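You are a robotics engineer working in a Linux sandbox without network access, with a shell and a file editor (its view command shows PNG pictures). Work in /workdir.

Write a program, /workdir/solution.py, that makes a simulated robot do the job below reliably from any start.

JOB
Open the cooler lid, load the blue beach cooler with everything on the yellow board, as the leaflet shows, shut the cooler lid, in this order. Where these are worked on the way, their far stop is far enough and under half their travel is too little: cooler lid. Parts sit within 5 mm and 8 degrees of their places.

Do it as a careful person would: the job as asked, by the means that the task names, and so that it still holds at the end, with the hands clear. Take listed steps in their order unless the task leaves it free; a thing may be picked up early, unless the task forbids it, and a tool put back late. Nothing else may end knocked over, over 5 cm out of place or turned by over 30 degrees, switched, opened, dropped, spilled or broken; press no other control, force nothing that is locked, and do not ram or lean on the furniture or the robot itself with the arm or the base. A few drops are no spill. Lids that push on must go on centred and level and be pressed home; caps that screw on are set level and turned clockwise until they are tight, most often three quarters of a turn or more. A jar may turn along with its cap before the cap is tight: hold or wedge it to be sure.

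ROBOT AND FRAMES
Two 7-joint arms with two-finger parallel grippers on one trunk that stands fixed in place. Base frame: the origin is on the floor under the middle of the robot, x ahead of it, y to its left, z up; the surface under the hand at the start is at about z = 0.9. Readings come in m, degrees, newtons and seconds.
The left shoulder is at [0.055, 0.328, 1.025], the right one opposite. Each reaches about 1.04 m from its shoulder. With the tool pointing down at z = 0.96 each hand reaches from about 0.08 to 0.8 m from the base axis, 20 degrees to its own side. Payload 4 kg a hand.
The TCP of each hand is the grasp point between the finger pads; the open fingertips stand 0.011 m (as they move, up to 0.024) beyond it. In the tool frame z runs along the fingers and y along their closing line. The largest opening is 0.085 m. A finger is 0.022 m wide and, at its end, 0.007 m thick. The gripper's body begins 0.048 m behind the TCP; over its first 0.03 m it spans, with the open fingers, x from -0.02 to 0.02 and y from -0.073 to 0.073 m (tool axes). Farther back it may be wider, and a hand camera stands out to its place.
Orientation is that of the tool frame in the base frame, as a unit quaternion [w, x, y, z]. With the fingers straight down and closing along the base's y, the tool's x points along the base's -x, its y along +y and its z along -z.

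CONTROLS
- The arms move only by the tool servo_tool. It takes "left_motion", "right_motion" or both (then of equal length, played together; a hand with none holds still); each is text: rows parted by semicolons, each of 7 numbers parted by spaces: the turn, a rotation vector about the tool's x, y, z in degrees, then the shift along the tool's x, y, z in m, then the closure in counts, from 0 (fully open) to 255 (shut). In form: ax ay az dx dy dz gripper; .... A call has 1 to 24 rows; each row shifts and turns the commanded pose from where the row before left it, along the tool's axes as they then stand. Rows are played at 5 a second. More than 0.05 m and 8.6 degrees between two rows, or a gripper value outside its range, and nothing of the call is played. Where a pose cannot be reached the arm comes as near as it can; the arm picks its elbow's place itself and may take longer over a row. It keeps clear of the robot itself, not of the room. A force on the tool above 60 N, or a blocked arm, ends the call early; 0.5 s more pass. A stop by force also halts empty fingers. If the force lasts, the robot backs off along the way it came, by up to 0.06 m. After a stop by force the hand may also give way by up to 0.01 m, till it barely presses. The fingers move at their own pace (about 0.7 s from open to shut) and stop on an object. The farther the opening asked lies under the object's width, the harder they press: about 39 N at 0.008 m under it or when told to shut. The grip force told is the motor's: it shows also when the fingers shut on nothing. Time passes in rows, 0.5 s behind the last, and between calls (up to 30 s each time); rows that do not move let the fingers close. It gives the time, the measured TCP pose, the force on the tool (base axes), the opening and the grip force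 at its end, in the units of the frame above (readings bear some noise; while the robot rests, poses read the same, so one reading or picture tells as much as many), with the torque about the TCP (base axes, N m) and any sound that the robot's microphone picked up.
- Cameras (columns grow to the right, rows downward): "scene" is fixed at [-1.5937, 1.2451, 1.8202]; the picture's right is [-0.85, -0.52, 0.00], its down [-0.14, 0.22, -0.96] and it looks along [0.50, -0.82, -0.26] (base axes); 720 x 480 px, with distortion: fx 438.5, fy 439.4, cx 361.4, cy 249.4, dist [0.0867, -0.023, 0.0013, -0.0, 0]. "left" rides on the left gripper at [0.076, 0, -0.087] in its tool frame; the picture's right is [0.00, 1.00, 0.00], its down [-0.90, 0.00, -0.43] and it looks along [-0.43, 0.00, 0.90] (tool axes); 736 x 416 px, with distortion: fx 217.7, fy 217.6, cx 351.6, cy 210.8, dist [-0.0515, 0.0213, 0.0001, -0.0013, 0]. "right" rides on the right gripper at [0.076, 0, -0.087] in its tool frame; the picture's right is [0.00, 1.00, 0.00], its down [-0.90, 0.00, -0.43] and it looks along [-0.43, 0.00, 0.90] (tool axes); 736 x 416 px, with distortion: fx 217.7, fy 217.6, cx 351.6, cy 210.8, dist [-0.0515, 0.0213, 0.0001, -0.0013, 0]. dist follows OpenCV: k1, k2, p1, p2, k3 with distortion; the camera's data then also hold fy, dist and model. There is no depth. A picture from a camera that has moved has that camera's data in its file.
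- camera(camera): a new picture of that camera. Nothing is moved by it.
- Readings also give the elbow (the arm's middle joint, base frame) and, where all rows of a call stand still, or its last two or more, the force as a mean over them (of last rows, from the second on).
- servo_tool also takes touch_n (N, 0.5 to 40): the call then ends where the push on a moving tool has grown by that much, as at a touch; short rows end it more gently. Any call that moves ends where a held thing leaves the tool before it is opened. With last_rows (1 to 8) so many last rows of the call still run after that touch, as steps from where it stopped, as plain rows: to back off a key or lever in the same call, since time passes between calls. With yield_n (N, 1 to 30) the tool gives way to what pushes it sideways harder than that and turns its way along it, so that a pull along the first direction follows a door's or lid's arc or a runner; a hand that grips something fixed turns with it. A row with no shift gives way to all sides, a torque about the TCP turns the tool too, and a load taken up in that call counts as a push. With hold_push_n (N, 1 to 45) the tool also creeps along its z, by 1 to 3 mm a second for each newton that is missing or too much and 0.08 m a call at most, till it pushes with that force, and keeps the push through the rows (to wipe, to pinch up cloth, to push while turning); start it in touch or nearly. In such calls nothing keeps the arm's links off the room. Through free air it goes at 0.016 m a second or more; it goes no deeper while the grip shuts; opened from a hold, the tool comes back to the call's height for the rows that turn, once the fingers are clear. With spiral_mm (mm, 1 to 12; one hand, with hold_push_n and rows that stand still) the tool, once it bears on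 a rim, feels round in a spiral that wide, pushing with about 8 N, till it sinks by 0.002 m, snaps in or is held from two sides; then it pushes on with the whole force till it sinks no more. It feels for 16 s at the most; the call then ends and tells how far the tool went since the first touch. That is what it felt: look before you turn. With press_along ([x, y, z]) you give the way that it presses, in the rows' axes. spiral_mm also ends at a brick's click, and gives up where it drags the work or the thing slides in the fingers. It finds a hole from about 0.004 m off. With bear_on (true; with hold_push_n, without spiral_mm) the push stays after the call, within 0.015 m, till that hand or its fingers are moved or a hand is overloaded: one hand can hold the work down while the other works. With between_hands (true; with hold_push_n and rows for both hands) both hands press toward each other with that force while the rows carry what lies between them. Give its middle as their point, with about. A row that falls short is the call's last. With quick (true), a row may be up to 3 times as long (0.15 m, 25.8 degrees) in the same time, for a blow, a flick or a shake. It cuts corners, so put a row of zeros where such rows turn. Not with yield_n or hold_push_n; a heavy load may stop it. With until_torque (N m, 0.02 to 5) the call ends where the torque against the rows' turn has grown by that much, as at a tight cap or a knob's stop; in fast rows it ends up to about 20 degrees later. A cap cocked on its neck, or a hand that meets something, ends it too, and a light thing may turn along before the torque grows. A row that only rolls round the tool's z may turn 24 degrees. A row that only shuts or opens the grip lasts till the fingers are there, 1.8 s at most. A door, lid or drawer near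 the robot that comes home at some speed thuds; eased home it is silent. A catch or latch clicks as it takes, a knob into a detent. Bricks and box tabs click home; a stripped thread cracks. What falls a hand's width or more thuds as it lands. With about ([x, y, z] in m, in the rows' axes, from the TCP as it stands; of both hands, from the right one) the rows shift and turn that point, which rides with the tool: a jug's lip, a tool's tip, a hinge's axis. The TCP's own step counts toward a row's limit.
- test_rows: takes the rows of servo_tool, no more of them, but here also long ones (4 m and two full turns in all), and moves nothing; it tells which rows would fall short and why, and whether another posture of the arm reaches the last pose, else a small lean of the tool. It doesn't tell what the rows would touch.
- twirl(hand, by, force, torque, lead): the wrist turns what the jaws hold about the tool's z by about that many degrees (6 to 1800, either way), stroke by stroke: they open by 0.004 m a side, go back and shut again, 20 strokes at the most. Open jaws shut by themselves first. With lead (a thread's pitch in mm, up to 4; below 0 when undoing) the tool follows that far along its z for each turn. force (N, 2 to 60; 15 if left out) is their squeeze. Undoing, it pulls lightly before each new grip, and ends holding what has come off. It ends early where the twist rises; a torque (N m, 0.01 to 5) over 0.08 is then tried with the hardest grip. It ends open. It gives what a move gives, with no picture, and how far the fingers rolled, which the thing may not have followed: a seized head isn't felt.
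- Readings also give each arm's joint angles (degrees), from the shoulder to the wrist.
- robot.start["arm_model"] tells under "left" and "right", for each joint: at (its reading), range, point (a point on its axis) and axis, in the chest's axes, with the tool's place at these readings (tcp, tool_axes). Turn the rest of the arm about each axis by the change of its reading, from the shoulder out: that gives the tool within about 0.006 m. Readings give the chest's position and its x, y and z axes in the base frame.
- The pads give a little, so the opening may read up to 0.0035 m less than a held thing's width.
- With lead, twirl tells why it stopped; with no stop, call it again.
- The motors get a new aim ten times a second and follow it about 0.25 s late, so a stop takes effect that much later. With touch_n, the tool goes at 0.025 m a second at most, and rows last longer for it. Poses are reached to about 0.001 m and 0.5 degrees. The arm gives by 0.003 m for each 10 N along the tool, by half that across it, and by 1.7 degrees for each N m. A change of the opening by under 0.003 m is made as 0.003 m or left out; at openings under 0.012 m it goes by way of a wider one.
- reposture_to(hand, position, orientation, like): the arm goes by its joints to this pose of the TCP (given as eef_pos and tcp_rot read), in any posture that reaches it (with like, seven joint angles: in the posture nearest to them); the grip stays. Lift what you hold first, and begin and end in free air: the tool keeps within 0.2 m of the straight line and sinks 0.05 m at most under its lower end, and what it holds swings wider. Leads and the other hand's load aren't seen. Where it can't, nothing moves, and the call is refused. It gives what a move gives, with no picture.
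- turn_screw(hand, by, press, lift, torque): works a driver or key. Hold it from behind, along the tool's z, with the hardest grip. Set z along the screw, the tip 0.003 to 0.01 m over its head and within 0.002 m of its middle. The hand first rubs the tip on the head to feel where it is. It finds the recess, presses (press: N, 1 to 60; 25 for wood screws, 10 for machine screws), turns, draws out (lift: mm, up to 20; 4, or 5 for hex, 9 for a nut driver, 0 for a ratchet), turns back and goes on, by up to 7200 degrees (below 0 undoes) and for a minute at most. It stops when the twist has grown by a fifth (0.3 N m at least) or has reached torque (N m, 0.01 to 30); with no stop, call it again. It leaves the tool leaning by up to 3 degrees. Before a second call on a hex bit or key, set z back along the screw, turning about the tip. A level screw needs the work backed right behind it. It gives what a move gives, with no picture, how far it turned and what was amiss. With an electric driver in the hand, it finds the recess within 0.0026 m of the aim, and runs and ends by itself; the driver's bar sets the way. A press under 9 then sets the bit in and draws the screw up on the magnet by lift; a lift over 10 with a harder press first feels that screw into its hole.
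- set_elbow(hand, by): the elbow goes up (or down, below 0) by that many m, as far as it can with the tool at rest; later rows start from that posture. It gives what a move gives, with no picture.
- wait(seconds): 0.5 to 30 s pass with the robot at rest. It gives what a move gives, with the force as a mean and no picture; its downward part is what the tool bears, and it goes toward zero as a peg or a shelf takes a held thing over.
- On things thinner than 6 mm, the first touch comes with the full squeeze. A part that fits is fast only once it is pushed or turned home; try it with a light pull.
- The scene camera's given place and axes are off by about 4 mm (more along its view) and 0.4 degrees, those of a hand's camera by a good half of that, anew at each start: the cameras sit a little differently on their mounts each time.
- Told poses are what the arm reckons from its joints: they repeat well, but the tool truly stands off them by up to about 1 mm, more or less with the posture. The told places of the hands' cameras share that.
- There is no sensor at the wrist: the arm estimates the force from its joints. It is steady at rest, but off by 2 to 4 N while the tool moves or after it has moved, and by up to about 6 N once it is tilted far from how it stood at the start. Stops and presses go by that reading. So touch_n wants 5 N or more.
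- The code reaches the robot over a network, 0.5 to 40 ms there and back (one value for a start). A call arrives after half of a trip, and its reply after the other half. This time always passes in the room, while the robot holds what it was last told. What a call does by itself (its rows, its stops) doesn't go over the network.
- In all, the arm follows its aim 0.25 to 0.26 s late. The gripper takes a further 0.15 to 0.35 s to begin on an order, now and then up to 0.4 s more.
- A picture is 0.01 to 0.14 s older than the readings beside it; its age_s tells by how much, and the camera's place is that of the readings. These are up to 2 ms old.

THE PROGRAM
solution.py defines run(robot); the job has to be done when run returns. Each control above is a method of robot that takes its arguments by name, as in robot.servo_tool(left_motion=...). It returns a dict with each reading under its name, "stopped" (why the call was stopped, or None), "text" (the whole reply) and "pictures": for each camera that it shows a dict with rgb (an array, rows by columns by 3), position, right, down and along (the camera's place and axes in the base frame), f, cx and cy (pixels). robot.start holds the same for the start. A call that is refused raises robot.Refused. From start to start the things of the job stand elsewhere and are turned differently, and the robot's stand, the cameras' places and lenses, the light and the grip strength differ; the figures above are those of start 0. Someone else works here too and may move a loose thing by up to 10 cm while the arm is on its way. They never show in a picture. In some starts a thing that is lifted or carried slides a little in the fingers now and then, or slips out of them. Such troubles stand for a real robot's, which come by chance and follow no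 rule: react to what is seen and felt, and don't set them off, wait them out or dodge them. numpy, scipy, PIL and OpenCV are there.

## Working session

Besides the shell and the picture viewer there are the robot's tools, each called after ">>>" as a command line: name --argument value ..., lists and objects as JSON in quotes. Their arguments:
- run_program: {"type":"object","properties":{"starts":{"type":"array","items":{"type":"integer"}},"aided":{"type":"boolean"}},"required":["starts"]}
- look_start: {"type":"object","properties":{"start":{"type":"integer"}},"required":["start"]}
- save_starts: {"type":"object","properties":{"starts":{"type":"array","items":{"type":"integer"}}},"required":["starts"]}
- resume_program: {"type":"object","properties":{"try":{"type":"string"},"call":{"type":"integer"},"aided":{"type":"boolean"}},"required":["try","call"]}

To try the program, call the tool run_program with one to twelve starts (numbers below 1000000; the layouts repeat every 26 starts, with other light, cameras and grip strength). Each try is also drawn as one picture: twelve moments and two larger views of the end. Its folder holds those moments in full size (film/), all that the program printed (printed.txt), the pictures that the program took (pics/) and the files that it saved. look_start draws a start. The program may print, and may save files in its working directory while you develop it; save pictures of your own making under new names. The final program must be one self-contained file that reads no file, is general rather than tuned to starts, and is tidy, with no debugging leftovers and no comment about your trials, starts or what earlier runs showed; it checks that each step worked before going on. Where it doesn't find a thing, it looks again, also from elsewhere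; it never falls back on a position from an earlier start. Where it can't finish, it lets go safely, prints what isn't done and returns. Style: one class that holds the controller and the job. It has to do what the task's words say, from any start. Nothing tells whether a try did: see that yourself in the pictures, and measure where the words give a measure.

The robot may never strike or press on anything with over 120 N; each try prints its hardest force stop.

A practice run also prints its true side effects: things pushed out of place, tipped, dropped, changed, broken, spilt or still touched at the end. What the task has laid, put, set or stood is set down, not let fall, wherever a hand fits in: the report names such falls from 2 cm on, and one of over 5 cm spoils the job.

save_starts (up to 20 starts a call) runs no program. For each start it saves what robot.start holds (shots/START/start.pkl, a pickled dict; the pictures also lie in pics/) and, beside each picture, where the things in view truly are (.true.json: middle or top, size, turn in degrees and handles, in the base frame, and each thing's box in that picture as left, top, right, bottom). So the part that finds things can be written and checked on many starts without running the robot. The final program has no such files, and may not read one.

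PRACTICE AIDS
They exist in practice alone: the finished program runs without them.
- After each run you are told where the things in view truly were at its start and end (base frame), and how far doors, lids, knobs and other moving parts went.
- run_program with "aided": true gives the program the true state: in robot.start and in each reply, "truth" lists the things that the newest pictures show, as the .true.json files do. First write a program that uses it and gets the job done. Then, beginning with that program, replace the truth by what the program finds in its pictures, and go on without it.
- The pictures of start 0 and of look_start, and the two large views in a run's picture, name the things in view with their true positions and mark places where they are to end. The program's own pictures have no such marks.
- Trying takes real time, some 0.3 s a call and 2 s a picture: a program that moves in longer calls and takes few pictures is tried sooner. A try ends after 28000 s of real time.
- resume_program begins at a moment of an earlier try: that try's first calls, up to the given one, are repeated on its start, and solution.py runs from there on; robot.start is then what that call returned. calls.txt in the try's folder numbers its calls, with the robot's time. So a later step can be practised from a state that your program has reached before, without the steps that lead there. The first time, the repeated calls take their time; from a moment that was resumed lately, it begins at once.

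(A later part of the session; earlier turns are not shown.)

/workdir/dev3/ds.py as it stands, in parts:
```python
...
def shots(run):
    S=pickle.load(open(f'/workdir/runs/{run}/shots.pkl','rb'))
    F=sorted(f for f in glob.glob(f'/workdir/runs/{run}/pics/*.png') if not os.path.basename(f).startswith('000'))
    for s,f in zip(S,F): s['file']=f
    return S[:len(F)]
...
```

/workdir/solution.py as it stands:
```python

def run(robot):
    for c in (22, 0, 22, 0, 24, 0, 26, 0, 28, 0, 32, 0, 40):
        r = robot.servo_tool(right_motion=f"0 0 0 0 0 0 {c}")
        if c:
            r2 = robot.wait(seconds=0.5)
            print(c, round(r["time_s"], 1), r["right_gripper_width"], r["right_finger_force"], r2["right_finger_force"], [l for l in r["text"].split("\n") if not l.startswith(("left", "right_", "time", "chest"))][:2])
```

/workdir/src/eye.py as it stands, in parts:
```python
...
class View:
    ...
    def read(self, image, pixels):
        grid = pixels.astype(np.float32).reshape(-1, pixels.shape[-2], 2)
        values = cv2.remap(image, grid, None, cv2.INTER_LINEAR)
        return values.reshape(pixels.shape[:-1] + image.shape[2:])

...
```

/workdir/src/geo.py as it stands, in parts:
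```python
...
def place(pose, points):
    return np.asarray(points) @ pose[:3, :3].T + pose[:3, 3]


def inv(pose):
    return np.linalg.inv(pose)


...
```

View /workdir/v/a.png

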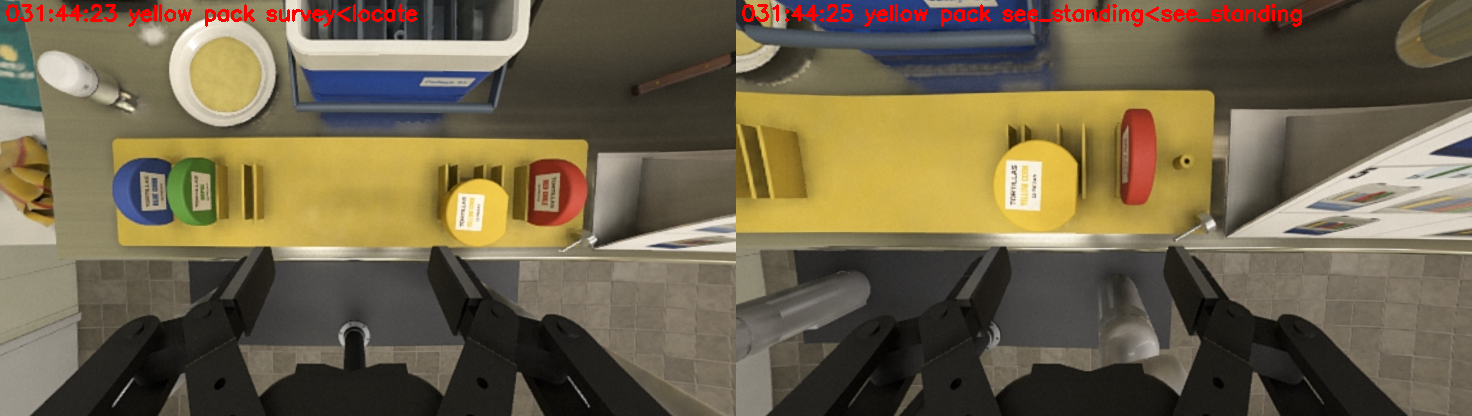

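```bash
cd /workdir && for f in $(grep -l "left the tool" runs/0*/log.txt); do grep -m1 "left the tool" $f | cut -c1-95 | sed "s|^|$(basename $(dirname $f)) |"; done; cat > /tmp/e.py <<'E'
exec(open('/workdir/dev3/ev.py').read())
import re
for f in sorted(glob.glob('/workdir/runs/0*/log.txt')):
    L=open(f).read().split('\n'); k=[l for l in L if 'left the tool' in l]
    if not k: continue
    run=f.split('/')[-2]; t0=float(k[0].split()[0])
    try: S=shots(run)
    except: continue
    after=[s for s in S if s['time']>t0]
    if not after: continue
    name=after[0]['name']; key=name.split()[0] if 'pack' in name else name.split()[-1]
    for s in after[:5]:
        T=[t for t in s['truth'] if key in t['name'] and 'board' not in t['name'] and 'beach' not in t['name']]
        if T and s.get('board') is not None: print(run,name,[(place(inv(s['board']),t['centre']).round(3).tolist(),t['yaw'],t['tilt']) for t in T]); break
E
python3 /tmp/e.py
```

```text
017_start0  381.9 move l [ 0.337 -0.086  1.079] e [0.3 0.2 0.6] F [1.3, 0.6, -1.5] w 0.0 31.1 J [ 38  29 -
018_start4  326.2 move r [ 0.381 -0.077  1.155] e [ -0.7  -0.8 -46.4] F [2.0, 1.3, -1.0] w 0.0 21.0 J [  2
018_start5  404.7 move r [0.384 0.052 1.153] e [ 0.6  0.5 -1. ] F [-1.4, -1.5, 0.1] w 0.0 24.7 J [ 38  15 
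018_start8  104.7 move r [0.379 0.025 1.067] e [0.5 0.3 0. ] F [1.7, -1.2, -0.4] w 0.0 20.8 J [-10  20 -58
021_start0  130.1 move take r [ 0.343 -0.02   1.068] e [ 0.4  0.  -0.4] F [-0.5, -2.5, -1.2] w 0.0 J [ 20 
022_start19  392.1 move load_pin r [ 0.638 -0.206  1.169] e [-281.   147.8  -99.1] F [-1.6, 1.2, 1.2] w 0.0
022_start20  348.9 feel lower r [ 0.754 -0.258  1.077] e [-0.5 -0.1  2. ] F [0.1, -0.3, -1.1] w 0.0 J [  4 
026_start21   72.5 move take r [ 0.383 -0.144  1.082] e [-0.4 -0.7 -0.8] F [0.6, 2.4, -2.8] w 0.0 J [ -2   
026_start5  199.2 move load_pack r [0.647 0.008 1.2  ] e [-288.1 -265.9  -23.4] F [-0.1, -1.2, -0.7] w 0.0
029_start9  177.4 move take r [ 0.41  -0.422  1.061] e [ 0.4 -0.   0.4] F [-1.5, -0.5, 0.2] w 0.0 J [ -9  
031_start26  559.7 back_off back_off r [ 0.777 -0.251  1.32 ] e [-1.   0.6  0.8] F [-1.4, 0.5, 2.9] w 0.078
031_start44  205.0 move load_pack r [0.585 0.008 1.202] e [-266.4 -251.7  -16.3] F [-0.7, 1.8, -2.1] w 0.0 
021_start0 left stone [([-0.0, 0.181, 0.963], -91.0, 0), ([-0.002, -0.179, 0.963], -90.0, 0)]
022_start19 marker [([-0.003, 0.096, 0.918], 9.0, 90)]
022_start20 thermometer [([0.34, -0.068, 1.0], 128.0, 2)]
026_start21 insert [([-0.012, -0.026, 0.967], -180.0, 3)]
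026_start5 yellow pack [([-0.004, -0.256, 0.966], -91.0, 0)]
029_start9 yellow pack [([-0.015, -0.255, 0.964], -91.0, 0)]Traceback (most recent call last):
  File "/tmp/e.py", line 14, in <module>
    if T and s.get('board') is not None: print(run,name,[(place(inv(s['board']),t['centre']).round(3).tolist(),t['yaw'],t['tilt']) for t in T]); break
                                                                                                               ~^^^^^^^
KeyError: 'yaw'
```

```bash
cd /workdir && ls && wc -l src/* && cat build.py && cat src/job.py
```

```text
build.py
dev
dev2
dev3
pics
runs
shots
solution.py
src
src_old
start0
tools_m.py
v
  225 src/eye.py
  179 src/find.py
   79 src/geo.py
  684 src/job.py
  123 src/shapes.py
 1290 total
import sys
src=''.join(open(f'/workdir/src/{n}.py').read() for n in ('geo','eye','shapes','find','job'))
if len(sys.argv)>1:
    a=open('/workdir/dev3/aid.py').read(); aid=a[a.index('NAMES ='):a.index('def true_pose')]
    src+=open('/workdir/dev3/spy.py').read().replace('_AID',aid)
    for extra in sys.argv[2:]: src+=open(extra).read()
compile(src,'solution.py','exec')
open('/workdir/solution.py','w').write(src); print(len(src.split('\n')),'lines')


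SIDE = {"left": 1, "right": -1}
SAFE = RIM + 0.075
PINCH = 0.016
UPRIGHT = np.cos(np.radians(5))


class Trouble(Exception):
    """A step went wrong; the hand backs off and the step is tried anew."""


class CoolerJob:
    def __init__(self, robot):
        self.robot, self.state = robot, robot.start
        self.mounts = {hand: camera_mount(robot.start["pictures"][hand]) for hand in SIDE}
        self.hand, self.width = "left", OPENING
        self.cooler = self.board = self.overview = self.way_back = None
        self.nest = shift(z=FLOOR)
        self.done, self.loaded, self.tried, self.latched, self.failures = [], [], [], False, 0
        self.likely = {"thermometer": -0.32, "marker": 0.32}

    # ---- Controller: one hand works at a time, the other waits aside.

    def reading(self, name):
        return self.state[f"{self.hand}_{name}"]

    def tcp(self):
        w, x, y, z = self.reading("tcp_rot")
        pose = shift(*self.reading("eef_pos"))
        pose[:3, :3] = Rotation.from_quat([x, y, z, w]).as_matrix()
        return pose

    def rows(self, poses, step, angle):
        """The rows that lead straight from pose to pose, none longer than the step and the angle."""
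        closure = int(np.clip(round(255 * (1 - self.width / OPENING)), 0, 255))
        rows = []
        for start, end in zip([self.tcp(), *poses], poses):
            count = int(max(1, *np.ceil(np.divide(gap(start, end), (step, angle)))))
            change = offset(inv(start) @ end) / count
            for done in range(count):
                row = np.r_[np.degrees(change[3:]), Rotation.from_rotvec(-done * change[3:]).apply(change[:3])]
                rows.append(" ".join(f"{value:.5f}" for value in row) + f" {closure}")
        return rows

    def reaches(self, poses):
        with suppress(self.robot.Refused):
            return "fall short" not in self.robot.test_rows(**{f"{self.hand}_motion": "; ".join(self.rows(poses, 1, 180))})["text"]
        return False

    def play(self, poses, step=0.04, **options):
        """Runs straight from pose to pose; tells whether the way was gone to its end."""
        rows = self.rows(poses, step, min(7.5, 250 * step))
        for first in range(0, len(rows), 24):
            self.state = self.robot.servo_tool(**{f"{self.hand}_motion": "; ".join(rows[first:first + 24])}, **options)
            if "left the tool" in self.state["text"] and self.way_back:
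                raise Trouble("the part slipped out of the fingers")
            if self.state["stopped"] or "out of reach" in self.state["text"]:
                return False
        return True

    def move(self, *poses, step=0.04):
        done = self.play(poses, step)
        distance, angle = gap(self.tcp(), poses[-1])
        if not done or distance > 0.006 or angle > 3:
            raise Trouble(f"the {self.hand} hand did not get where it was sent")

    def feel(self, pose, force=6, step=0.005):
        """Creeps to a pose until something is touched twice; gives the distance that is left."""
        for _ in range(2):
            if self.play([pose], step, touch_n=force):
                break
        return gap(self.tcp(), pose)[0]

    def grip(self, width):
        self.width = width
        self.play([self.tcp()])
        return self.reading("gripper_width")

    def look(self):
        self.reply = self.robot.camera(camera=self.hand)
        picture, opening = self.reply["pictures"][self.hand], self.reading("gripper_width")
        if self.mounts[self.hand][1] < 0.8 and opening > 0.084:
            self.mounts[self.hand] = max(self.mounts[self.hand], camera_mount(picture), key=lambda item: item[1])
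        return View(picture, self.mounts[self.hand][0], opening)

    def wrist(self, pose, hand=None):
        """Where the wrist stands from the shoulder."""
        return pose[:3, 3] - 0.309 * pose[:3, 2] - [0.06, 0.33 * SIDE[hand or self.hand], 1.025]

    def stretch(self, pose, hand=None):
        return np.linalg.norm(self.wrist(pose, hand))

    def azimuth(self, pose):
        x, y, _ = self.wrist(pose)
        return np.degrees(np.arctan2(y, x))

    def roll(self, pose):
        """Roughly the last joint's angle."""
        return wrap(np.degrees(np.arctan2(pose[0, 1], -pose[1, 1])) - self.azimuth(pose))

    def eased(self, pose, about=None):
        """The pose, leaned about a point as little as brings it into reach."""
        pivot = shift(*(pose if about is None else about)[:3, 3])
        leaned = [pivot @ turn("y", -lean) @ inv(pivot) @ pose for lean in range(35)]
        return next((pose for pose in leaned if self.stretch(pose) < 0.715), leaned[-1])

    def reposture(self, pose):
        x, y, z, w = Rotation.from_matrix(pose[:3, :3]).as_quat()
        like = [-self.azimuth(pose), 0, 0, 85, 0, 70, self.roll(pose)]
        self.state = self.robot.reposture_to(hand=self.hand, position=pose[:3, 3].tolist(), orientation=[w, x, y, z], like=like)

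    def way_round(self, here, pose):
        """A straight way on which the wrist turns in the direction that its last joint allows."""
        twist = self.roll(pose) - self.roll(here)
        shares = (0.25, 0.5, 0.75) if abs(twist) > 90 else ()
        return [blend(here @ turn("z", -twist * k), pose @ turn("z", twist * (1 - k)), k) for k in shares] + [pose]

    def swing(self, pose):
        self.move(*self.way_round(self.tcp(), pose))

    def route(self, pose, height=SAFE):
        """The way to a pose over all that stands on the counter."""
        start, end = (self.eased(at_height(p, max(p[2, 3], height))) for p in (self.tcp(), pose))
        return [start, *self.way_round(start, end), pose]

    def travel(self, pose):
        self.move(*self.route(pose))

    def unwind(self, pose):
        """Takes the empty hand high over the board and from there to a pose, in a plain posture."""
        here, self.width = self.tcp(), OPENING
        high = shift(*([0.35, np.clip(pose[1, 3], -0.35, 0.35), 1.26] - here[:3, 3])) @ here
        self.play([self.eased(at_height(here, max(here[2, 3], SAFE))), high])
        if self.tcp()[2, 3] < SAFE + 0.03:
            self.reposture(at_height(self.tcp(), 1.26))
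        self.reposture(pose)

    def park(self):
        self.unwind(shift(0.30, 0.52 * SIDE[self.hand], 1.30) @ tool(30 * SIDE[self.hand], 20))

    def limber(self):
        """Opens the hand, and unwinds the arm if its joints have wandered far."""
        self.width, joints = OPENING, np.abs(self.reading("joint angles"))
        if max(joints[0], joints[2]) > 70 or joints[6] > 100:
            self.unwind(shift(0.36, 0.28 * SIDE[self.hand], 1.26) @ tool(0, 20))

    def approach(self, hand, pose):
        """Brings this hand, empty and open, to a pose."""
        if hand != self.hand:
            self.park()
            self.hand = hand
        self.limber()
        self.travel(pose)

    def viewpoint(self, target, distance, attitude, up=12):
        """The tool's pose at which its camera sees the target from that far, clear of the fingers."""
        sight = place(attitude @ turn("y", -up), [0, 0, distance]) + place(attitude, CAMERA[:3, 3])
        return shift(*(target - sight)) @ attitude

    def take(self, pose, width, *lift):
        """Creeps to a grasp, shuts the fingers on something of that width and lifts it along the given shifts."""
        if self.feel(pose) > 0.005:
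            raise Trouble("the fingers met something on their way")
        opening = self.width
        if abs(self.grip(0.0) - width) > 0.004:
            self.grip(opening)
            raise Trouble("the fingers did not close on the part")
        grasp = self.tcp()
        self.way_back = opening, [change @ grasp for change in reversed(lift)], grasp
        self.move(*(change @ grasp for change in lift), step=0.01)
        return grasp

    def release(self, width):
        self.way_back = None
        self.grip(width)

    def back_off(self):
        """Puts back what the hand still holds and takes it up to where it is clear of everything."""
        way_back, self.way_back, self.overview = self.way_back, None, None
        if way_back and self.grip(0.0) > 0.003:
            opening, above, grasp = way_back
            with suppress(Trouble, self.robot.Refused):
                high = self.eased(at_height(above[0], SAFE + 0.13))
                if not self.play(self.route(high, high[2, 3])):
                    self.reposture(high)
                self.move(above[0])
                self.move(*above, step=0.01)
                self.feel(grasp)
            self.grip(opening)
        here = self.tcp()
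        self.play([self.eased(at_height(here, here[2, 3] + 0.04)), self.eased(at_height(here, max(here[2, 3] + 0.04, SAFE)))], 0.02)
        self.grip(OPENING)
        self.limber()

    # ---- The lid

    def see_cooler(self, view, shut=False):
        """Brings the cooler's pose up to date; tells whether it was found."""
        for reach in (0.012, 0.12):
            pose, support = find_cooler(view, self.cooler, shut, reach, reach)
            if support > (0.55 if shut else 0.7):
                self.cooler = pose
                return True
        return False

    def search_cooler(self):
        for x, y, pitch in ((0.36, -0.2, 45), (0.4, -0.05, 40), (0.4, -0.4, 40)):
            self.approach("right", shift(x, y, 1.27) @ tool(0, pitch))
            pose, support = find_cooler(self.look(), shift(0.65, y + 0.05), True, 0.2, 0.36)
            if support > 0.52:
                return pose
        raise Trouble("the cooler was not found")

    def lid_angle(self):
        if self.cooler is None:
            self.cooler = self.search_cooler()
        self.approach("right", self.cooler @ shift(-0.2, 0.02 * self.failures, RIM + 0.14) @ tool(0, 62))
        view = self.look()
        if not (self.see_cooler(view) or self.see_cooler(view, shut=True)):
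            raise Trouble("the cooler was not found")
        return find_lid(view, self.cooler)

    def look_inside(self):
        self.width = OPENING
        self.travel(self.eased(self.cooler @ shift(-0.065, 0, RIM + 0.11) @ tool(0, 25), self.cooler @ shift(z=RIM)))
        view = self.look()
        if not self.see_cooler(view):
            raise Trouble("the open cooler was not found")
        return view

    def is_open(self):
        return self.lid_angle() > 98 and self.look_inside() is not None

    def lid_hold(self, angle):
        """The tool's pose with the lid's tab between the fingers."""
        tab = HINGE @ turn("y", angle) @ shift(np.interp(angle, [45, 80], [-0.2245, -0.223]), 0, 0.013)
        return self.cooler @ shift(*tab[:3, 3]) @ tool(0, np.interp(angle, [0, 45, 85, 108], [52, 66, 66, 56])) @ shift(z=-0.0076)

    def take_lid(self):
        angle = self.lid_angle()
        angle = 0 if angle < 5 else 108 if angle > 100 else angle
        self.move(self.lid_hold(angle) @ shift(z=-0.05))
        if angle == 0 and not self.see_cooler(self.look(), shut=True):
            raise Trouble("the lid's tab was not found")
        self.move(self.lid_hold(angle) @ shift(z=-0.03))
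        if self.feel(self.lid_hold(angle)) > 0.005:
            raise Trouble("the fingers met the lid")
        if abs(self.grip(0.076) - 0.08) > 0.0015:
            self.leave_lid()
            raise Trouble("the fingers did not close on the lid's tab")
        return angle

    def leave_lid(self):
        self.grip(OPENING)
        self.play([self.tcp() @ shift(z=-0.06)], step=0.02)

    def open_lid(self):
        angle = self.take_lid()
        self.play([self.lid_hold(between) for between in np.r_[np.arange(angle + 3, 106, 3), 106]])
        self.leave_lid()

    def shut_lid(self):
        angle = self.take_lid()
        if self.play([self.lid_hold(between) for between in np.arange(angle - 3, 8, -3)]):
            for between in range(min(7, int(angle)), -5, -1):
                self.play([self.lid_hold(between)])
                pressed = self.reading("force")[2] > 30
                self.latched = "click" in self.state["text"] or (pressed and self.tcp()[2, 3] < self.lid_hold(0)[2, 3] + 0.002)
                if self.latched or pressed:
                    break
        self.leave_lid()

    # ---- The insert, the stones and the packs

    def survey(self, aside=0.0):
        middle = self.cooler @ shift(-0.27, 0.07) if self.board is None else self.board
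        pose = middle @ shift(-0.05, aside, 1.22) @ tool(0, 22)
        self.approach("left" if pose[1, 3] > 0.06 else "right", pose)
        self.overview = self.look()
        if self.board is None:
            board, support = find_board(self.overview, middle)
            self.board = board if support > 0.42 else None

    def locate(self, name):
        """Where a part stands: by the last overview or else by new ones, in its holder or anywhere on the board."""
        part = PARTS[name]
        for aside in (0.0, -0.15, 0.15):
            if aside or self.overview is None:
                self.survey(aside)
            if self.board is None:
                continue
            top = self.board @ shift(z=BOARD)
            patches = [(top @ shift(y=y), 0.02, 0.006, [np.eye(4)], 0.001) for y in part.holders]
            patches += [(top @ shift(y=aside), 0.1, 0.3 if part.holders else 0.14, turns("z", range(-90, 90, 4)), 0.003, 6)]
            if part.holders:
                patches += [(top @ shift(0, np.sign(aside) * 0.24, 0.004), 0.04, 0.16, turns("x", range(-44, 45, 4)), 0.002, 8)]
            for patch in patches:
                pose = find_standing(self.overview, part, self.board, *patch)
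                if pose is not None:
                    return pose
        raise Trouble(f"the {name} was not found")

    def see_standing(self, name, near):
        upright, attitudes = shift(*near[:3, 3]) @ turn("z", heading(near)), turns("z", (-2, 0, 2))
        if PARTS[name].holders and near[2, 2] < UPRIGHT:
            attitudes = [inv(upright) @ near @ lean for lean in turns("x", (-4, 0, 4))]
        pose = find_standing(self.look(), PARTS[name], self.board, upright, 0.012, 0.008, attitudes, 0.001)
        if pose is None:
            raise Trouble(f"the {name} is no longer where it was")
        return pose

    def pick(self, name, pose, hand, opening):
        """Lifts a standing part; gives its pose in the tool's frame and the way on to above the cooler's rim."""
< truncated lines 343-450 >
    def is_loaded(self, name):
        """Looks into the cooler: does the part sit in its place?"""
        view, part = self.look_inside(), PARTS[name]
        others = self.contents()[:1] + self.contents()[2:]
        if name != "insert":
            others.append((part.shape, self.seat(name)))
        guess = at_height(self.cooler @ self.nest, self.cooler[2, 3] + FLOOR)
        pose, support = seek(view, PARTS["insert"].shape, guess, 0.003, 0.003, [np.eye(4)], 0.001, (1.5, 1.5, 0.4, 0, 0, 0.7), others)[0]
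        if support > 0.55:
            self.nest = inv(self.cooler) @ pose
        if name == "insert":
            return support > 0.6
        leans = (0,) if part.head else (-6, -3, 0, 3, 6)
        poses = [self.seat(name) @ turn("x", lean) for lean in leans]
        guess = search([view], part.shape, poses, lattice(0.003, 0.003, 0, 0.001), self.contents(), pitch=3)[0][1]
        pose, support = fit([view], part.shape, guess, (1, 1, 1, 2, 1, 1), self.contents())
        return support > (0.59 if "stone" in name else 0.5) and shade(view, part, pose) > 0.7

    # ---- The pins: each is pinched by its stem, laid out in the board's middle and taken there by its head.

    def lying(self, name, x, y, stem):
        height = 0.0165 if name == "thermometer" else 0.0065
        return self.board @ shift(x, y, BOARD + height) @ turn("z", stem + 180) @ turn("y", 90)

    def pin_hand(self, point):
        return "left" if point[1] > self.board[1, 3] + 0.15 else "right"

    def locate_pin(self, name, xs=(-0.15, 0.22), ys=(-0.49, 0.58), others=()):
        """Looks over a patch of the board and the counter round it, first where the pin is likeliest."""
        lookouts = [(y, lean) for y in (-0.32, 0.0, 0.32) if ys[0] < y < ys[1] for lean in (0, -22 if y else 22)]
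        lookouts.sort(key=lambda item: (abs(item[0] - self.likely[name]), bool(item[1]) != self.failures % 2))
        best, merit, others = None, 0.0, [(COOLER_BULK, self.cooler), *others]
        for y, lean in lookouts:
            target = place(self.board, [0, y, BOARD])
            self.approach(self.pin_hand(target), self.viewpoint(target, 0.37, turn("x", lean) @ tool(0, 15), up=16))
            for found, support, pose in find_pins(self.look(), name, self.board, others, xs, np.clip([y - 0.26, y + 0.26], *ys)):
                doubt = 0.1 * self.tries_at(pose, 360) + 0.4 * max(0, abs(place(inv(self.board), pose[:3, 3])[1] - self.likely[name]) - 0.2)
                if found > 1.45 and support > 0.42 and found - doubt > merit:
                    best, merit = pose, found - doubt
            if merit > 1.9:
                break
        return best

    def tries_at(self, pose, within):
        """How often this step has been tried at this place, with an attitude within so many degrees."""
        return sum(distance < 0.025 and angle < within for distance, angle in (gap(pose, tried) for tried in self.tried))

    def see_pin(self, name, near, earlier=None):
        """The pin's pose by a new picture, alone or together with an earlier one."""
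        view = self.look()
        if earlier is None:
            x, y, _ = place(inv(self.board), near[:3, 3])
            found = find_pins(view, name, self.board, [], (x - 0.06, x + 0.06), (y - 0.06, y + 0.06), [near])
            _, support, pose = max(found, key=lambda item: item[0] + item[1])
        else:
            pose, support = fit_pin([earlier, view], name, self.board, near)
            support = min(support, fit([view], PARTS[name].shape, pose, (1, 1, 1, 1, 1, 1))[1])
        if support < 0.43:
            raise Trouble(f"the {name} is no longer where it was")
        return pose, view

    def clearance(self, pose, opening):
        """Least distances of the gripper from the surfaces below and from what stands on them."""
        tip, half = fingertip(opening), opening / 2
        outline = [(0.011, half, tip), (0.011, half + 0.007, tip), (0.011, half + 0.013, tip - 0.006),
                   (0.014, half + 0.014, tip - 0.04), (0.014, half + 0.031, tip - 0.047), (0.018, 0.066, -0.075),
                   (0.038, 0.03, -0.105), (0.045, 0.045, -0.25)]
        line = np.concatenate([np.linspace(a, b, 5) for a, b in zip(outline, outline[1:])])
        points = [line * [sx, sy, 1] for sx in (-1, 0, 1) for sy in (-1, 1)]
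        points.append([[x, y, z] for x, z in ((0.088, -0.087), (0.1, -0.11), (-0.053, -0.087)) for y in (-0.02, 0.02)])
        points = place(pose, np.concatenate(points))
        x, y, z = place(inv(self.board), points).T
        floor = np.minimum(z - COUNTER, np.max([abs(x) - 0.107, abs(y) - 0.462, z - BOARD], 0))
        things = [np.max([abs(x) - 0.05, abs(abs(y) - 0.26) - 0.094, z - BOARD - 0.032], 0),
                  np.maximum(np.hypot(x, abs(y) - 0.41) - 0.009, z - BOARD - 0.032),
                  np.maximum(y + 0.464, 0.87 * (0.55 * (z - BOARD) - 0.12 - x))]
        if not self.loaded:
            things += [np.maximum(abs(abs(y) - middle) - 0.013, np.hypot(x, z - BOARD - 0.0485) - radius)
                       for middle, radius in ((0.335, 0.0575), (0.255, 0.0575), (0.18, 0.07))]
        x, y, z = place(inv(self.cooler), points).T
        things += [np.max([abs(x) - 0.106, abs(y) - 0.146, z - RIM], 0), np.max([abs(x + 0.07) - 0.075, abs(y) - 0.16, abs(z - 1.0) - 0.03], 0)]
        return floor.min(), np.min(things)

    def pinches(self, name, pose, rest, like):
        """Ways to pinch a pin's stem and lay it down at rest, best first: the tool's poses there and here."""
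        def strain(grasp):
            floor, things = self.clearance(grasp, PINCH)
            return (400 * max(0, 0.0012 - floor) + 100 * max(0, 0.008 - things) + max(0, abs(self.roll(grasp)) - 140) / 40
                    + 10 * max(0, 0.36 - self.stretch(grasp)) + 30 * max(0, self.stretch(grasp) - 0.7) + max(0, grasp[2, 2] + 0.65) * 3)

        upward = np.degrees(np.arctan2(-pose[2, 1], -pose[2, 0]))
        rolls = range(0, 360, 15) if abs(pose[2, 2]) > 0.8 else upward + np.arange(-36, 37, 12)
        if name == "marker":
            rolls = [roll for roll in rolls if abs(wrap(roll, 180)) < 60]
        options = []
        for pitch, spin in product((90, 75, 105, 62, 118, 135), (0, 180)):
            holds = []
            for along, depth in product((0.02, 0.016, 0.028, 0.036), (0.008, 0.006, 0.004, 0.0025)):
                hold = shift(z=-along) @ tool(0, pitch, spin) @ shift(z=depth - fingertip(0.006))
                on_head = max(0, 0.015 + 0.014 * max(0, -hold[2, 2]) - along * abs(hold[0, 2]))
                holds.append((strain(rest @ hold) + 400 * on_head - 30 * depth + abs(pitch - 90) / 300 + 8 * abs(along - 0.02), hold))
            for roll in rolls:
                rolled = pose @ turn("z", roll)
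                cost, hold = min(((cost + strain(rolled @ hold), hold) for cost, hold in holds), key=lambda item: item[0])
                grasp = rolled @ hold
                cost += (1 + grasp[2, 2]) / 3 + abs(wrap(roll, 180)) / 100 * (name == "marker")
                if cost < 2.5 + self.failures / 2:
                    change = 0 if like is None else min(gap(like, grasp)[1] / 100, 0.4)
                    options.append((cost + change + 0.3 * self.tries_at(grasp, 20), grasp, rest @ hold))
        return [option[1:] for option in sorted(options, key=lambda option: option[0])]

    def plan_pinch(self, name, pose, rest, like=None):
        """The best pinch that the arm can carry through: the way to before it, the grasp, and the way on to the rest."""
        here, height = self.tcp(), BOARD + (0.09 if self.loaded else 0.17)
        for grasp, down in self.pinches(name, pose, rest, like)[:40]:
            way_in, high = [], at_height(here, max(here[2, 3], BOARD + 0.16))
            if like is None or gap(like, grasp)[0] > 0.03 or gap(like, grasp)[1] > 26:
                way_in = [high, *self.way_round(high, grasp @ shift(z=-0.16)), grasp @ shift(z=-0.085)]
            start = at_height(grasp @ shift(z=-0.08), height)
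            way_on = [start, *self.way_round(start, at_height(down, height)), shift(z=0.03) @ down, down]
            if self.reaches([*way_in, grasp @ shift(z=-0.05), grasp, *way_on, shift(z=0.12) @ down]):
                return way_in, grasp, way_on
        raise Trouble(f"the {name} lies where the {self.hand} hand cannot get at it")

    def lay_out(self, name, pose, rest):
        """Pinches a pin by its stem and lays it down again as given."""
        aside, hand = pose[1, 3] - self.board[1, 3], self.pin_hand(pose[:3, 3])
        if self.failures % 2 and abs(pose[1, 3]) < 0.2:
            hand = "left" if hand == "right" else "right"
        self.tried.append(pose)
        self.approach(hand, self.viewpoint(pose[:3, 3], 0.28, turn("x", 20 if abs(aside) < 0.15 else -20) @ tool(0, 15)))
        pose, view = self.see_pin(name, pose)
        self.width, self.overview = PINCH, None
        way_in, grasp, way_on = self.plan_pinch(name, pose, rest)
        for _ in range(3):
            self.move(*way_in)
            pose, _ = self.see_pin(name, pose, view)
            way_in, grasp, way_on = self.plan_pinch(name, pose, rest, grasp)
            if not way_in:
                break
        self.tried.append(grasp)
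        self.move(*way_in, grasp @ shift(z=-0.05), grasp @ shift(z=-0.03))
        self.take(grasp, 0.006, shift(*(-0.04 * grasp[:3, 2])))
        self.move(*way_on[:-1])
        self.feel(way_on[-1], step=0.003)
        self.release(0.03)
        self.move(shift(z=0.04) @ way_on[-1], step=0.02)
        self.move(shift(z=0.12) @ way_on[-1])

    def secure_thermometer(self):
        """Lays the thermometer safely if it could roll off the board's front edge."""
        name, insert = "thermometer", self.locate("insert")
        pose = self.locate_pin(name, (-0.13, -0.07), (-0.49, -0.14), [(INSERT_BULK, insert)])
        if pose is not None:
            on_board = inv(self.board) @ pose
            x, _, z = place(on_board, [0, 0, 0.007])
            if z > BOARD + 0.011 and x + 0.105 < 0.018 * abs(on_board[1, 2]):
                self.lay_out(name, pose, self.lying(name, -0.06, -0.295, 180))

    def load_pin(self, name):
        part, rest = PARTS[name], self.lying(name, 0, 0.085, 98)

        def at_rest(pose):
            return gap(pose, rest)[0] < 0.03 and pose[:3, 2] @ rest[:3, 2] > 0.94 and pose[:3, 0] @ rest[:3, 0] > 0.9

        pose = self.locate_pin(name)
        if pose is None:
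            raise Trouble(f"the {name} was not found")
        if not at_rest(pose):
            self.lay_out(name, pose, rest)
            self.likely[name] = 0.0
        self.approach("right", self.viewpoint(rest[:3, 3], 0.25, tool(90, 35)))
        pose, view = self.see_pin(name, rest)
        if not at_rest(pose):
            raise Trouble(f"the {name} did not stay where it was laid")
        grasp = pose @ part.hold @ shift(z=-0.02)
        self.move(shift(z=0.08) @ grasp, shift(z=0.025) @ grasp)
        pose, _ = self.see_pin(name, pose, view)
        self.width = part.width + 0.016
        self.move(shift(z=0.02) @ pose @ part.hold)
        held = inv(self.take(pose @ part.hold, part.width, shift(z=0.03))) @ pose
        held[1, 3] = 0
        beside = self.cooler @ shift(-0.17, 0, RIM + 0.1) @ tool(0, 24, 180)
        before_wall = self.seat("thermometer") @ shift(z=0.122) @ inv(held)
        self.move(shift(z=0.19) @ self.tcp(), beside, before_wall)
        held = self.aim(name, held)
        self.move(self.posed(self.seat(name) @ shift(z=0.1), held))
        self.lower(self.seat(name), held, 0.048, 0.028, 0.01)
        self.release(part.width + 0.005)
        here = self.tcp()
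        self.move(shift(z=0.04) @ here, step=0.01)
        self.move(shift(-0.03, 0, 0.1) @ here, self.cooler @ shift(-0.15, 0, RIM + 0.13) @ tool(90, 0))

    def see_dial(self):
        """Where the seated thermometer stands, and by how many degrees its dial has yet to turn."""
        seat, self.width = self.seat("thermometer"), 0.038
        self.move(*self.route(shift(z=0.035) @ seat @ DIAL_HOLD, RIM + 0.01))
        pose, needle, support = find_dial(self.look(), seat)
        if support < 0.5:
            raise Trouble("the dial was not found")
        return shift(*(pose[:2, 3] - seat[:2, 3])) @ seat, wrap(NEEDLE - needle)

    def turn_dial(self):
        """Turns the thermometer in its tube, in strokes for which it is raised clear of the packs."""
        for _ in range(7):
            pose, angle = self.see_dial()
            if abs(angle) < 3:
                break
            stroke = np.clip(angle, -45, 45)
            raised = shift(z=min(0.013, 0.003 + abs(stroke) / 2000)) @ pose
            self.move(shift(z=0.012) @ pose @ DIAL_HOLD, step=0.02)
            self.feel(pose @ DIAL_HOLD)
            self.grip(0.0)
            self.play([raised @ DIAL_HOLD, self.eased(raised @ turn("z", stroke) @ DIAL_HOLD)], step=0.02)
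            self.grip(0.038)
            self.move(self.eased(shift(z=0.018) @ self.tcp()), step=0.02)

    # ---- The job

    def insist(self, step, action, check, tries):
        """Repeats a step until it is seen to have worked."""
        self.tried = []
        for failures in range(tries):
            self.failures = failures
            try:
                if not (failures and check()):
                    action()
                    if not check():
                        print(f"{step}: not seen to have worked")
                        continue
                self.done.append(step)
                return True
            except (Trouble, self.robot.Refused) as trouble:
                print(f"{step}: {trouble}")
                with suppress(Trouble, self.robot.Refused):
                    self.back_off()
        return False

    def work(self):
        """Does the steps in their order, as far as they can be done."""
        if not self.insist("open the lid", self.open_lid, self.is_open, 4):
            return
        self.insist("secure the thermometer", self.secure_thermometer, lambda: True, 1)
        for name, part in PARTS.items():
            load = self.load_pin if part.head else getattr(self, "load_" + name.split()[-1])
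            if not self.insist(name, lambda: load(name), lambda: self.is_loaded(name), 9 if part.head else 6):
                return
            self.loaded.append(name)
            if name == "thermometer":
                self.insist("turn the dial upright", self.turn_dial, lambda: abs(self.see_dial()[1]) < 5, 3)
        self.insist("shut the lid", self.shut_lid, lambda: self.latched and self.lid_angle() < 5, 4)

    def run(self):
        self.work()
        with suppress(Trouble, self.robot.Refused):
            self.park()
        undone = [step for step in ("open the lid", *PARTS, "turn the dial upright", "shut the lid") if step not in self.done]
        print("Not done: " + ", ".join(undone) if undone else "The cooler is loaded and shut.")


def run(robot):
    CoolerJob(robot).run()
```

```bash
cd /workdir && sed -n 338,452p src/job.py
```

```text
        inside = [(PARTS[name].shape, self.cooler @ self.nest @ PARTS[name].seat) for name in self.loaded]
        return [(OPEN_COOLER, self.cooler), *inside]

    def posed(self, pose, held):
        """The tool's pose that brings the held part to this pose, leaned if that is out of reach."""
        return self.eased(pose @ inv(held), pose)

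    def aim(self, name, held):
        """Measures anew how the part sits in the fingers."""
        view = self.look()
        pose, support = find_held(view, PARTS[name], view.tool @ held)
        if support < 0.5:
            raise Trouble(f"the {name} does not sit in the fingers as it was taken")
        seen = inv(view.tool) @ pose
        if PARTS[name].head and abs(place(inv(held) @ seen, [0, 0, -0.044])[0]) < 0.004:
            return blend(held, seen, 0.5)
        return seen

    def lower(self, seat, held, over, inside, home):
        """Feels a part into its opening, a little aside if it strikes the edge, and on down. Heights are over the seat."""
        for x, y in ((0, 0), (0, 2.5), (0, -2.5), (2.5, 0), (-2.5, 0), (0, 5), (0, -5), (5, 0), (-5, 0)):
            aimed = shift(x / 1000, y / 1000) @ seat
            self.move(self.posed(aimed @ shift(z=over), held), step=0.02)
            if (self.feel(self.posed(aimed @ shift(z=inside), held), step=0.003) < 0.004
                    and self.feel(aimed @ shift(z=home) @ inv(held), force=7) < 0.013):
                return
            self.move(self.posed(aimed @ shift(z=over), held), step=0.02)
        raise Trouble("the part does not go into its place")

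    def load_insert(self, name):
        held, way = self.pick(name, self.locate(name), "right", 0.04)
        rim = RIM - FLOOR
        self.move(*way, self.seat(name) @ shift(z=rim + 0.025) @ inv(held), step=0.03)
        held = self.aim(name, held)
        self.lower(self.seat(name), held, rim + 0.008, rim - 0.025, -0.002)
        self.release(0.04)
        self.move(shift(z=0.06) @ self.tcp(), step=0.03)

    def load_stone(self, name):
        held, way = self.pick(name, self.locate(name), "right", 0.055)
        inward = -np.sign(PARTS[name].seat[1, 3])
        self.move(*way, self.posed(self.seat(name) @ shift(0, 0.02 * inward, 0.16), held), step=0.03)
        held = self.aim(name, held)
        way = [self.seat(name) @ shift(0, y * inward, z) for y, z in ((0.015, 0.13), (0.008, 0.1), (0.004, 0.07))]
        self.move(*(self.posed(pose, held) for pose in way), step=0.02)
        self.lower(self.seat(name), held, 0.047, 0.02, -0.0015)
        self.release(0.05)
        here = self.tcp()
        self.move(self.eased(shift(0, 0.008 * inward, 0.04) @ here), self.eased(shift(-0.06, 0.058 * inward, 0.1) @ here), step=0.02)

    def pack_hand(self, name, pose):
        """The hand that stretches least to take the pack and to seat it, and that stretch."""
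        ends = pose @ shift(z=0.12) @ PARTS[name].hold, shift(z=0.04) @ self.seat(name) @ PARTS[name].hold
        stretches = {hand: max(self.stretch(end, hand) for end in ends) for hand in SIDE}
        return min(stretches.items(), key=lambda item: item[1] + 0.03 * (item[0] != self.hand))

    def stand_up(self, name, pose):
        """Sets a pack that leans out of the right hand's reach into the leftmost holder."""
        held, way = self.pick(name, pose, "left", 0.055)
        holder = self.board @ shift(0, max(PARTS[name].holders), BOARD)
        self.move(way[0], self.posed(holder @ shift(z=0.125), held), step=0.03)
        self.lower(holder, self.aim(name, held), 0.045, 0.02, -0.0015)
        self.release(0.055)
        self.move(shift(z=0.06) @ self.tcp(), step=0.02)
        self.overview = None

    def load_pack(self, name):
        pose = self.locate(name)
        if pose[2, 2] < UPRIGHT and self.pack_hand(name, pose)[1] > 0.72:
            self.stand_up(name, pose)
            pose = self.locate(name)
        held, way = self.pick(name, pose, self.pack_hand(name, pose)[0], 0.055)
        outward = np.sign(PARTS[name].seat[1, 3])
        lean = shift(0, 0.001 * outward)
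        if abs(PARTS[name].seat[1, 3]) > 0.05:
            lean = lean @ shift(z=0.0014) @ turn("x", 6 * outward)
        self.move(*way, self.posed(shift(z=0.16) @ self.seat(name) @ lean, held), step=0.03)
        held = self.aim(name, held)
        seat = self.seat(name) @ lean
        self.move(*(self.posed(shift(z=z) @ seat, held) for z in (0.12, 0.08)), step=0.02)
        self.lower(seat, held, 0.047, 0.02, -0.0015)
        self.release(0.03)
        self.move(self.eased(shift(*0.035 * seat[:3, 2]) @ self.tcp()), step=0.01)
        self.move(self.eased(shift(-0.03, 0, 0.04) @ self.tcp()))

    def is_loaded(self, name):
        """Looks into the cooler: does the part sit in its place?"""
        view, part = self.look_inside(), PARTS[name]
        others = self.contents()[:1] + self.contents()[2:]
        if name != "insert":
            others.append((part.shape, self.seat(name)))
        guess = at_height(self.cooler @ self.nest, self.cooler[2, 3] + FLOOR)
        pose, support = seek(view, PARTS["insert"].shape, guess, 0.003, 0.003, [np.eye(4)], 0.001, (1.5, 1.5, 0.4, 0, 0, 0.7), others)[0]
        if support > 0.55:
            self.nest = inv(self.cooler) @ pose
        if name == "insert":
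            return support > 0.6
        leans = (0,) if part.head else (-6, -3, 0, 3, 6)
        poses = [self.seat(name) @ turn("x", lean) for lean in leans]
        guess = search([view], part.shape, poses, lattice(0.003, 0.003, 0, 0.001), self.contents(), pitch=3)[0][1]
        pose, support = fit([view], part.shape, guess, (1, 1, 1, 2, 1, 1), self.contents())
        return support > (0.59 if "stone" in name else 0.5) and shade(view, part, pose) > 0.7

    # ---- The pins: each is pinched by its stem, laid out in the board's middle and taken there by its head.

    def lying(self, name, x, y, stem):
        height = 0.0165 if name == "thermometer" else 0.0065
        return self.board @ shift(x, y, BOARD + height) @ turn("z", stem + 180) @ turn("y", 90)

    def pin_hand(self, point):
        return "left" if point[1] > self.board[1, 3] + 0.15 else "right"

    def locate_pin(self, name, xs=(-0.15, 0.22), ys=(-0.49, 0.58), others=()):
        """Looks over a patch of the board and the counter round it, first where the pin is likeliest."""
        lookouts = [(y, lean) for y in (-0.32, 0.0, 0.32) if ys[0] < y < ys[1] for lean in (0, -22 if y else 22)]
```

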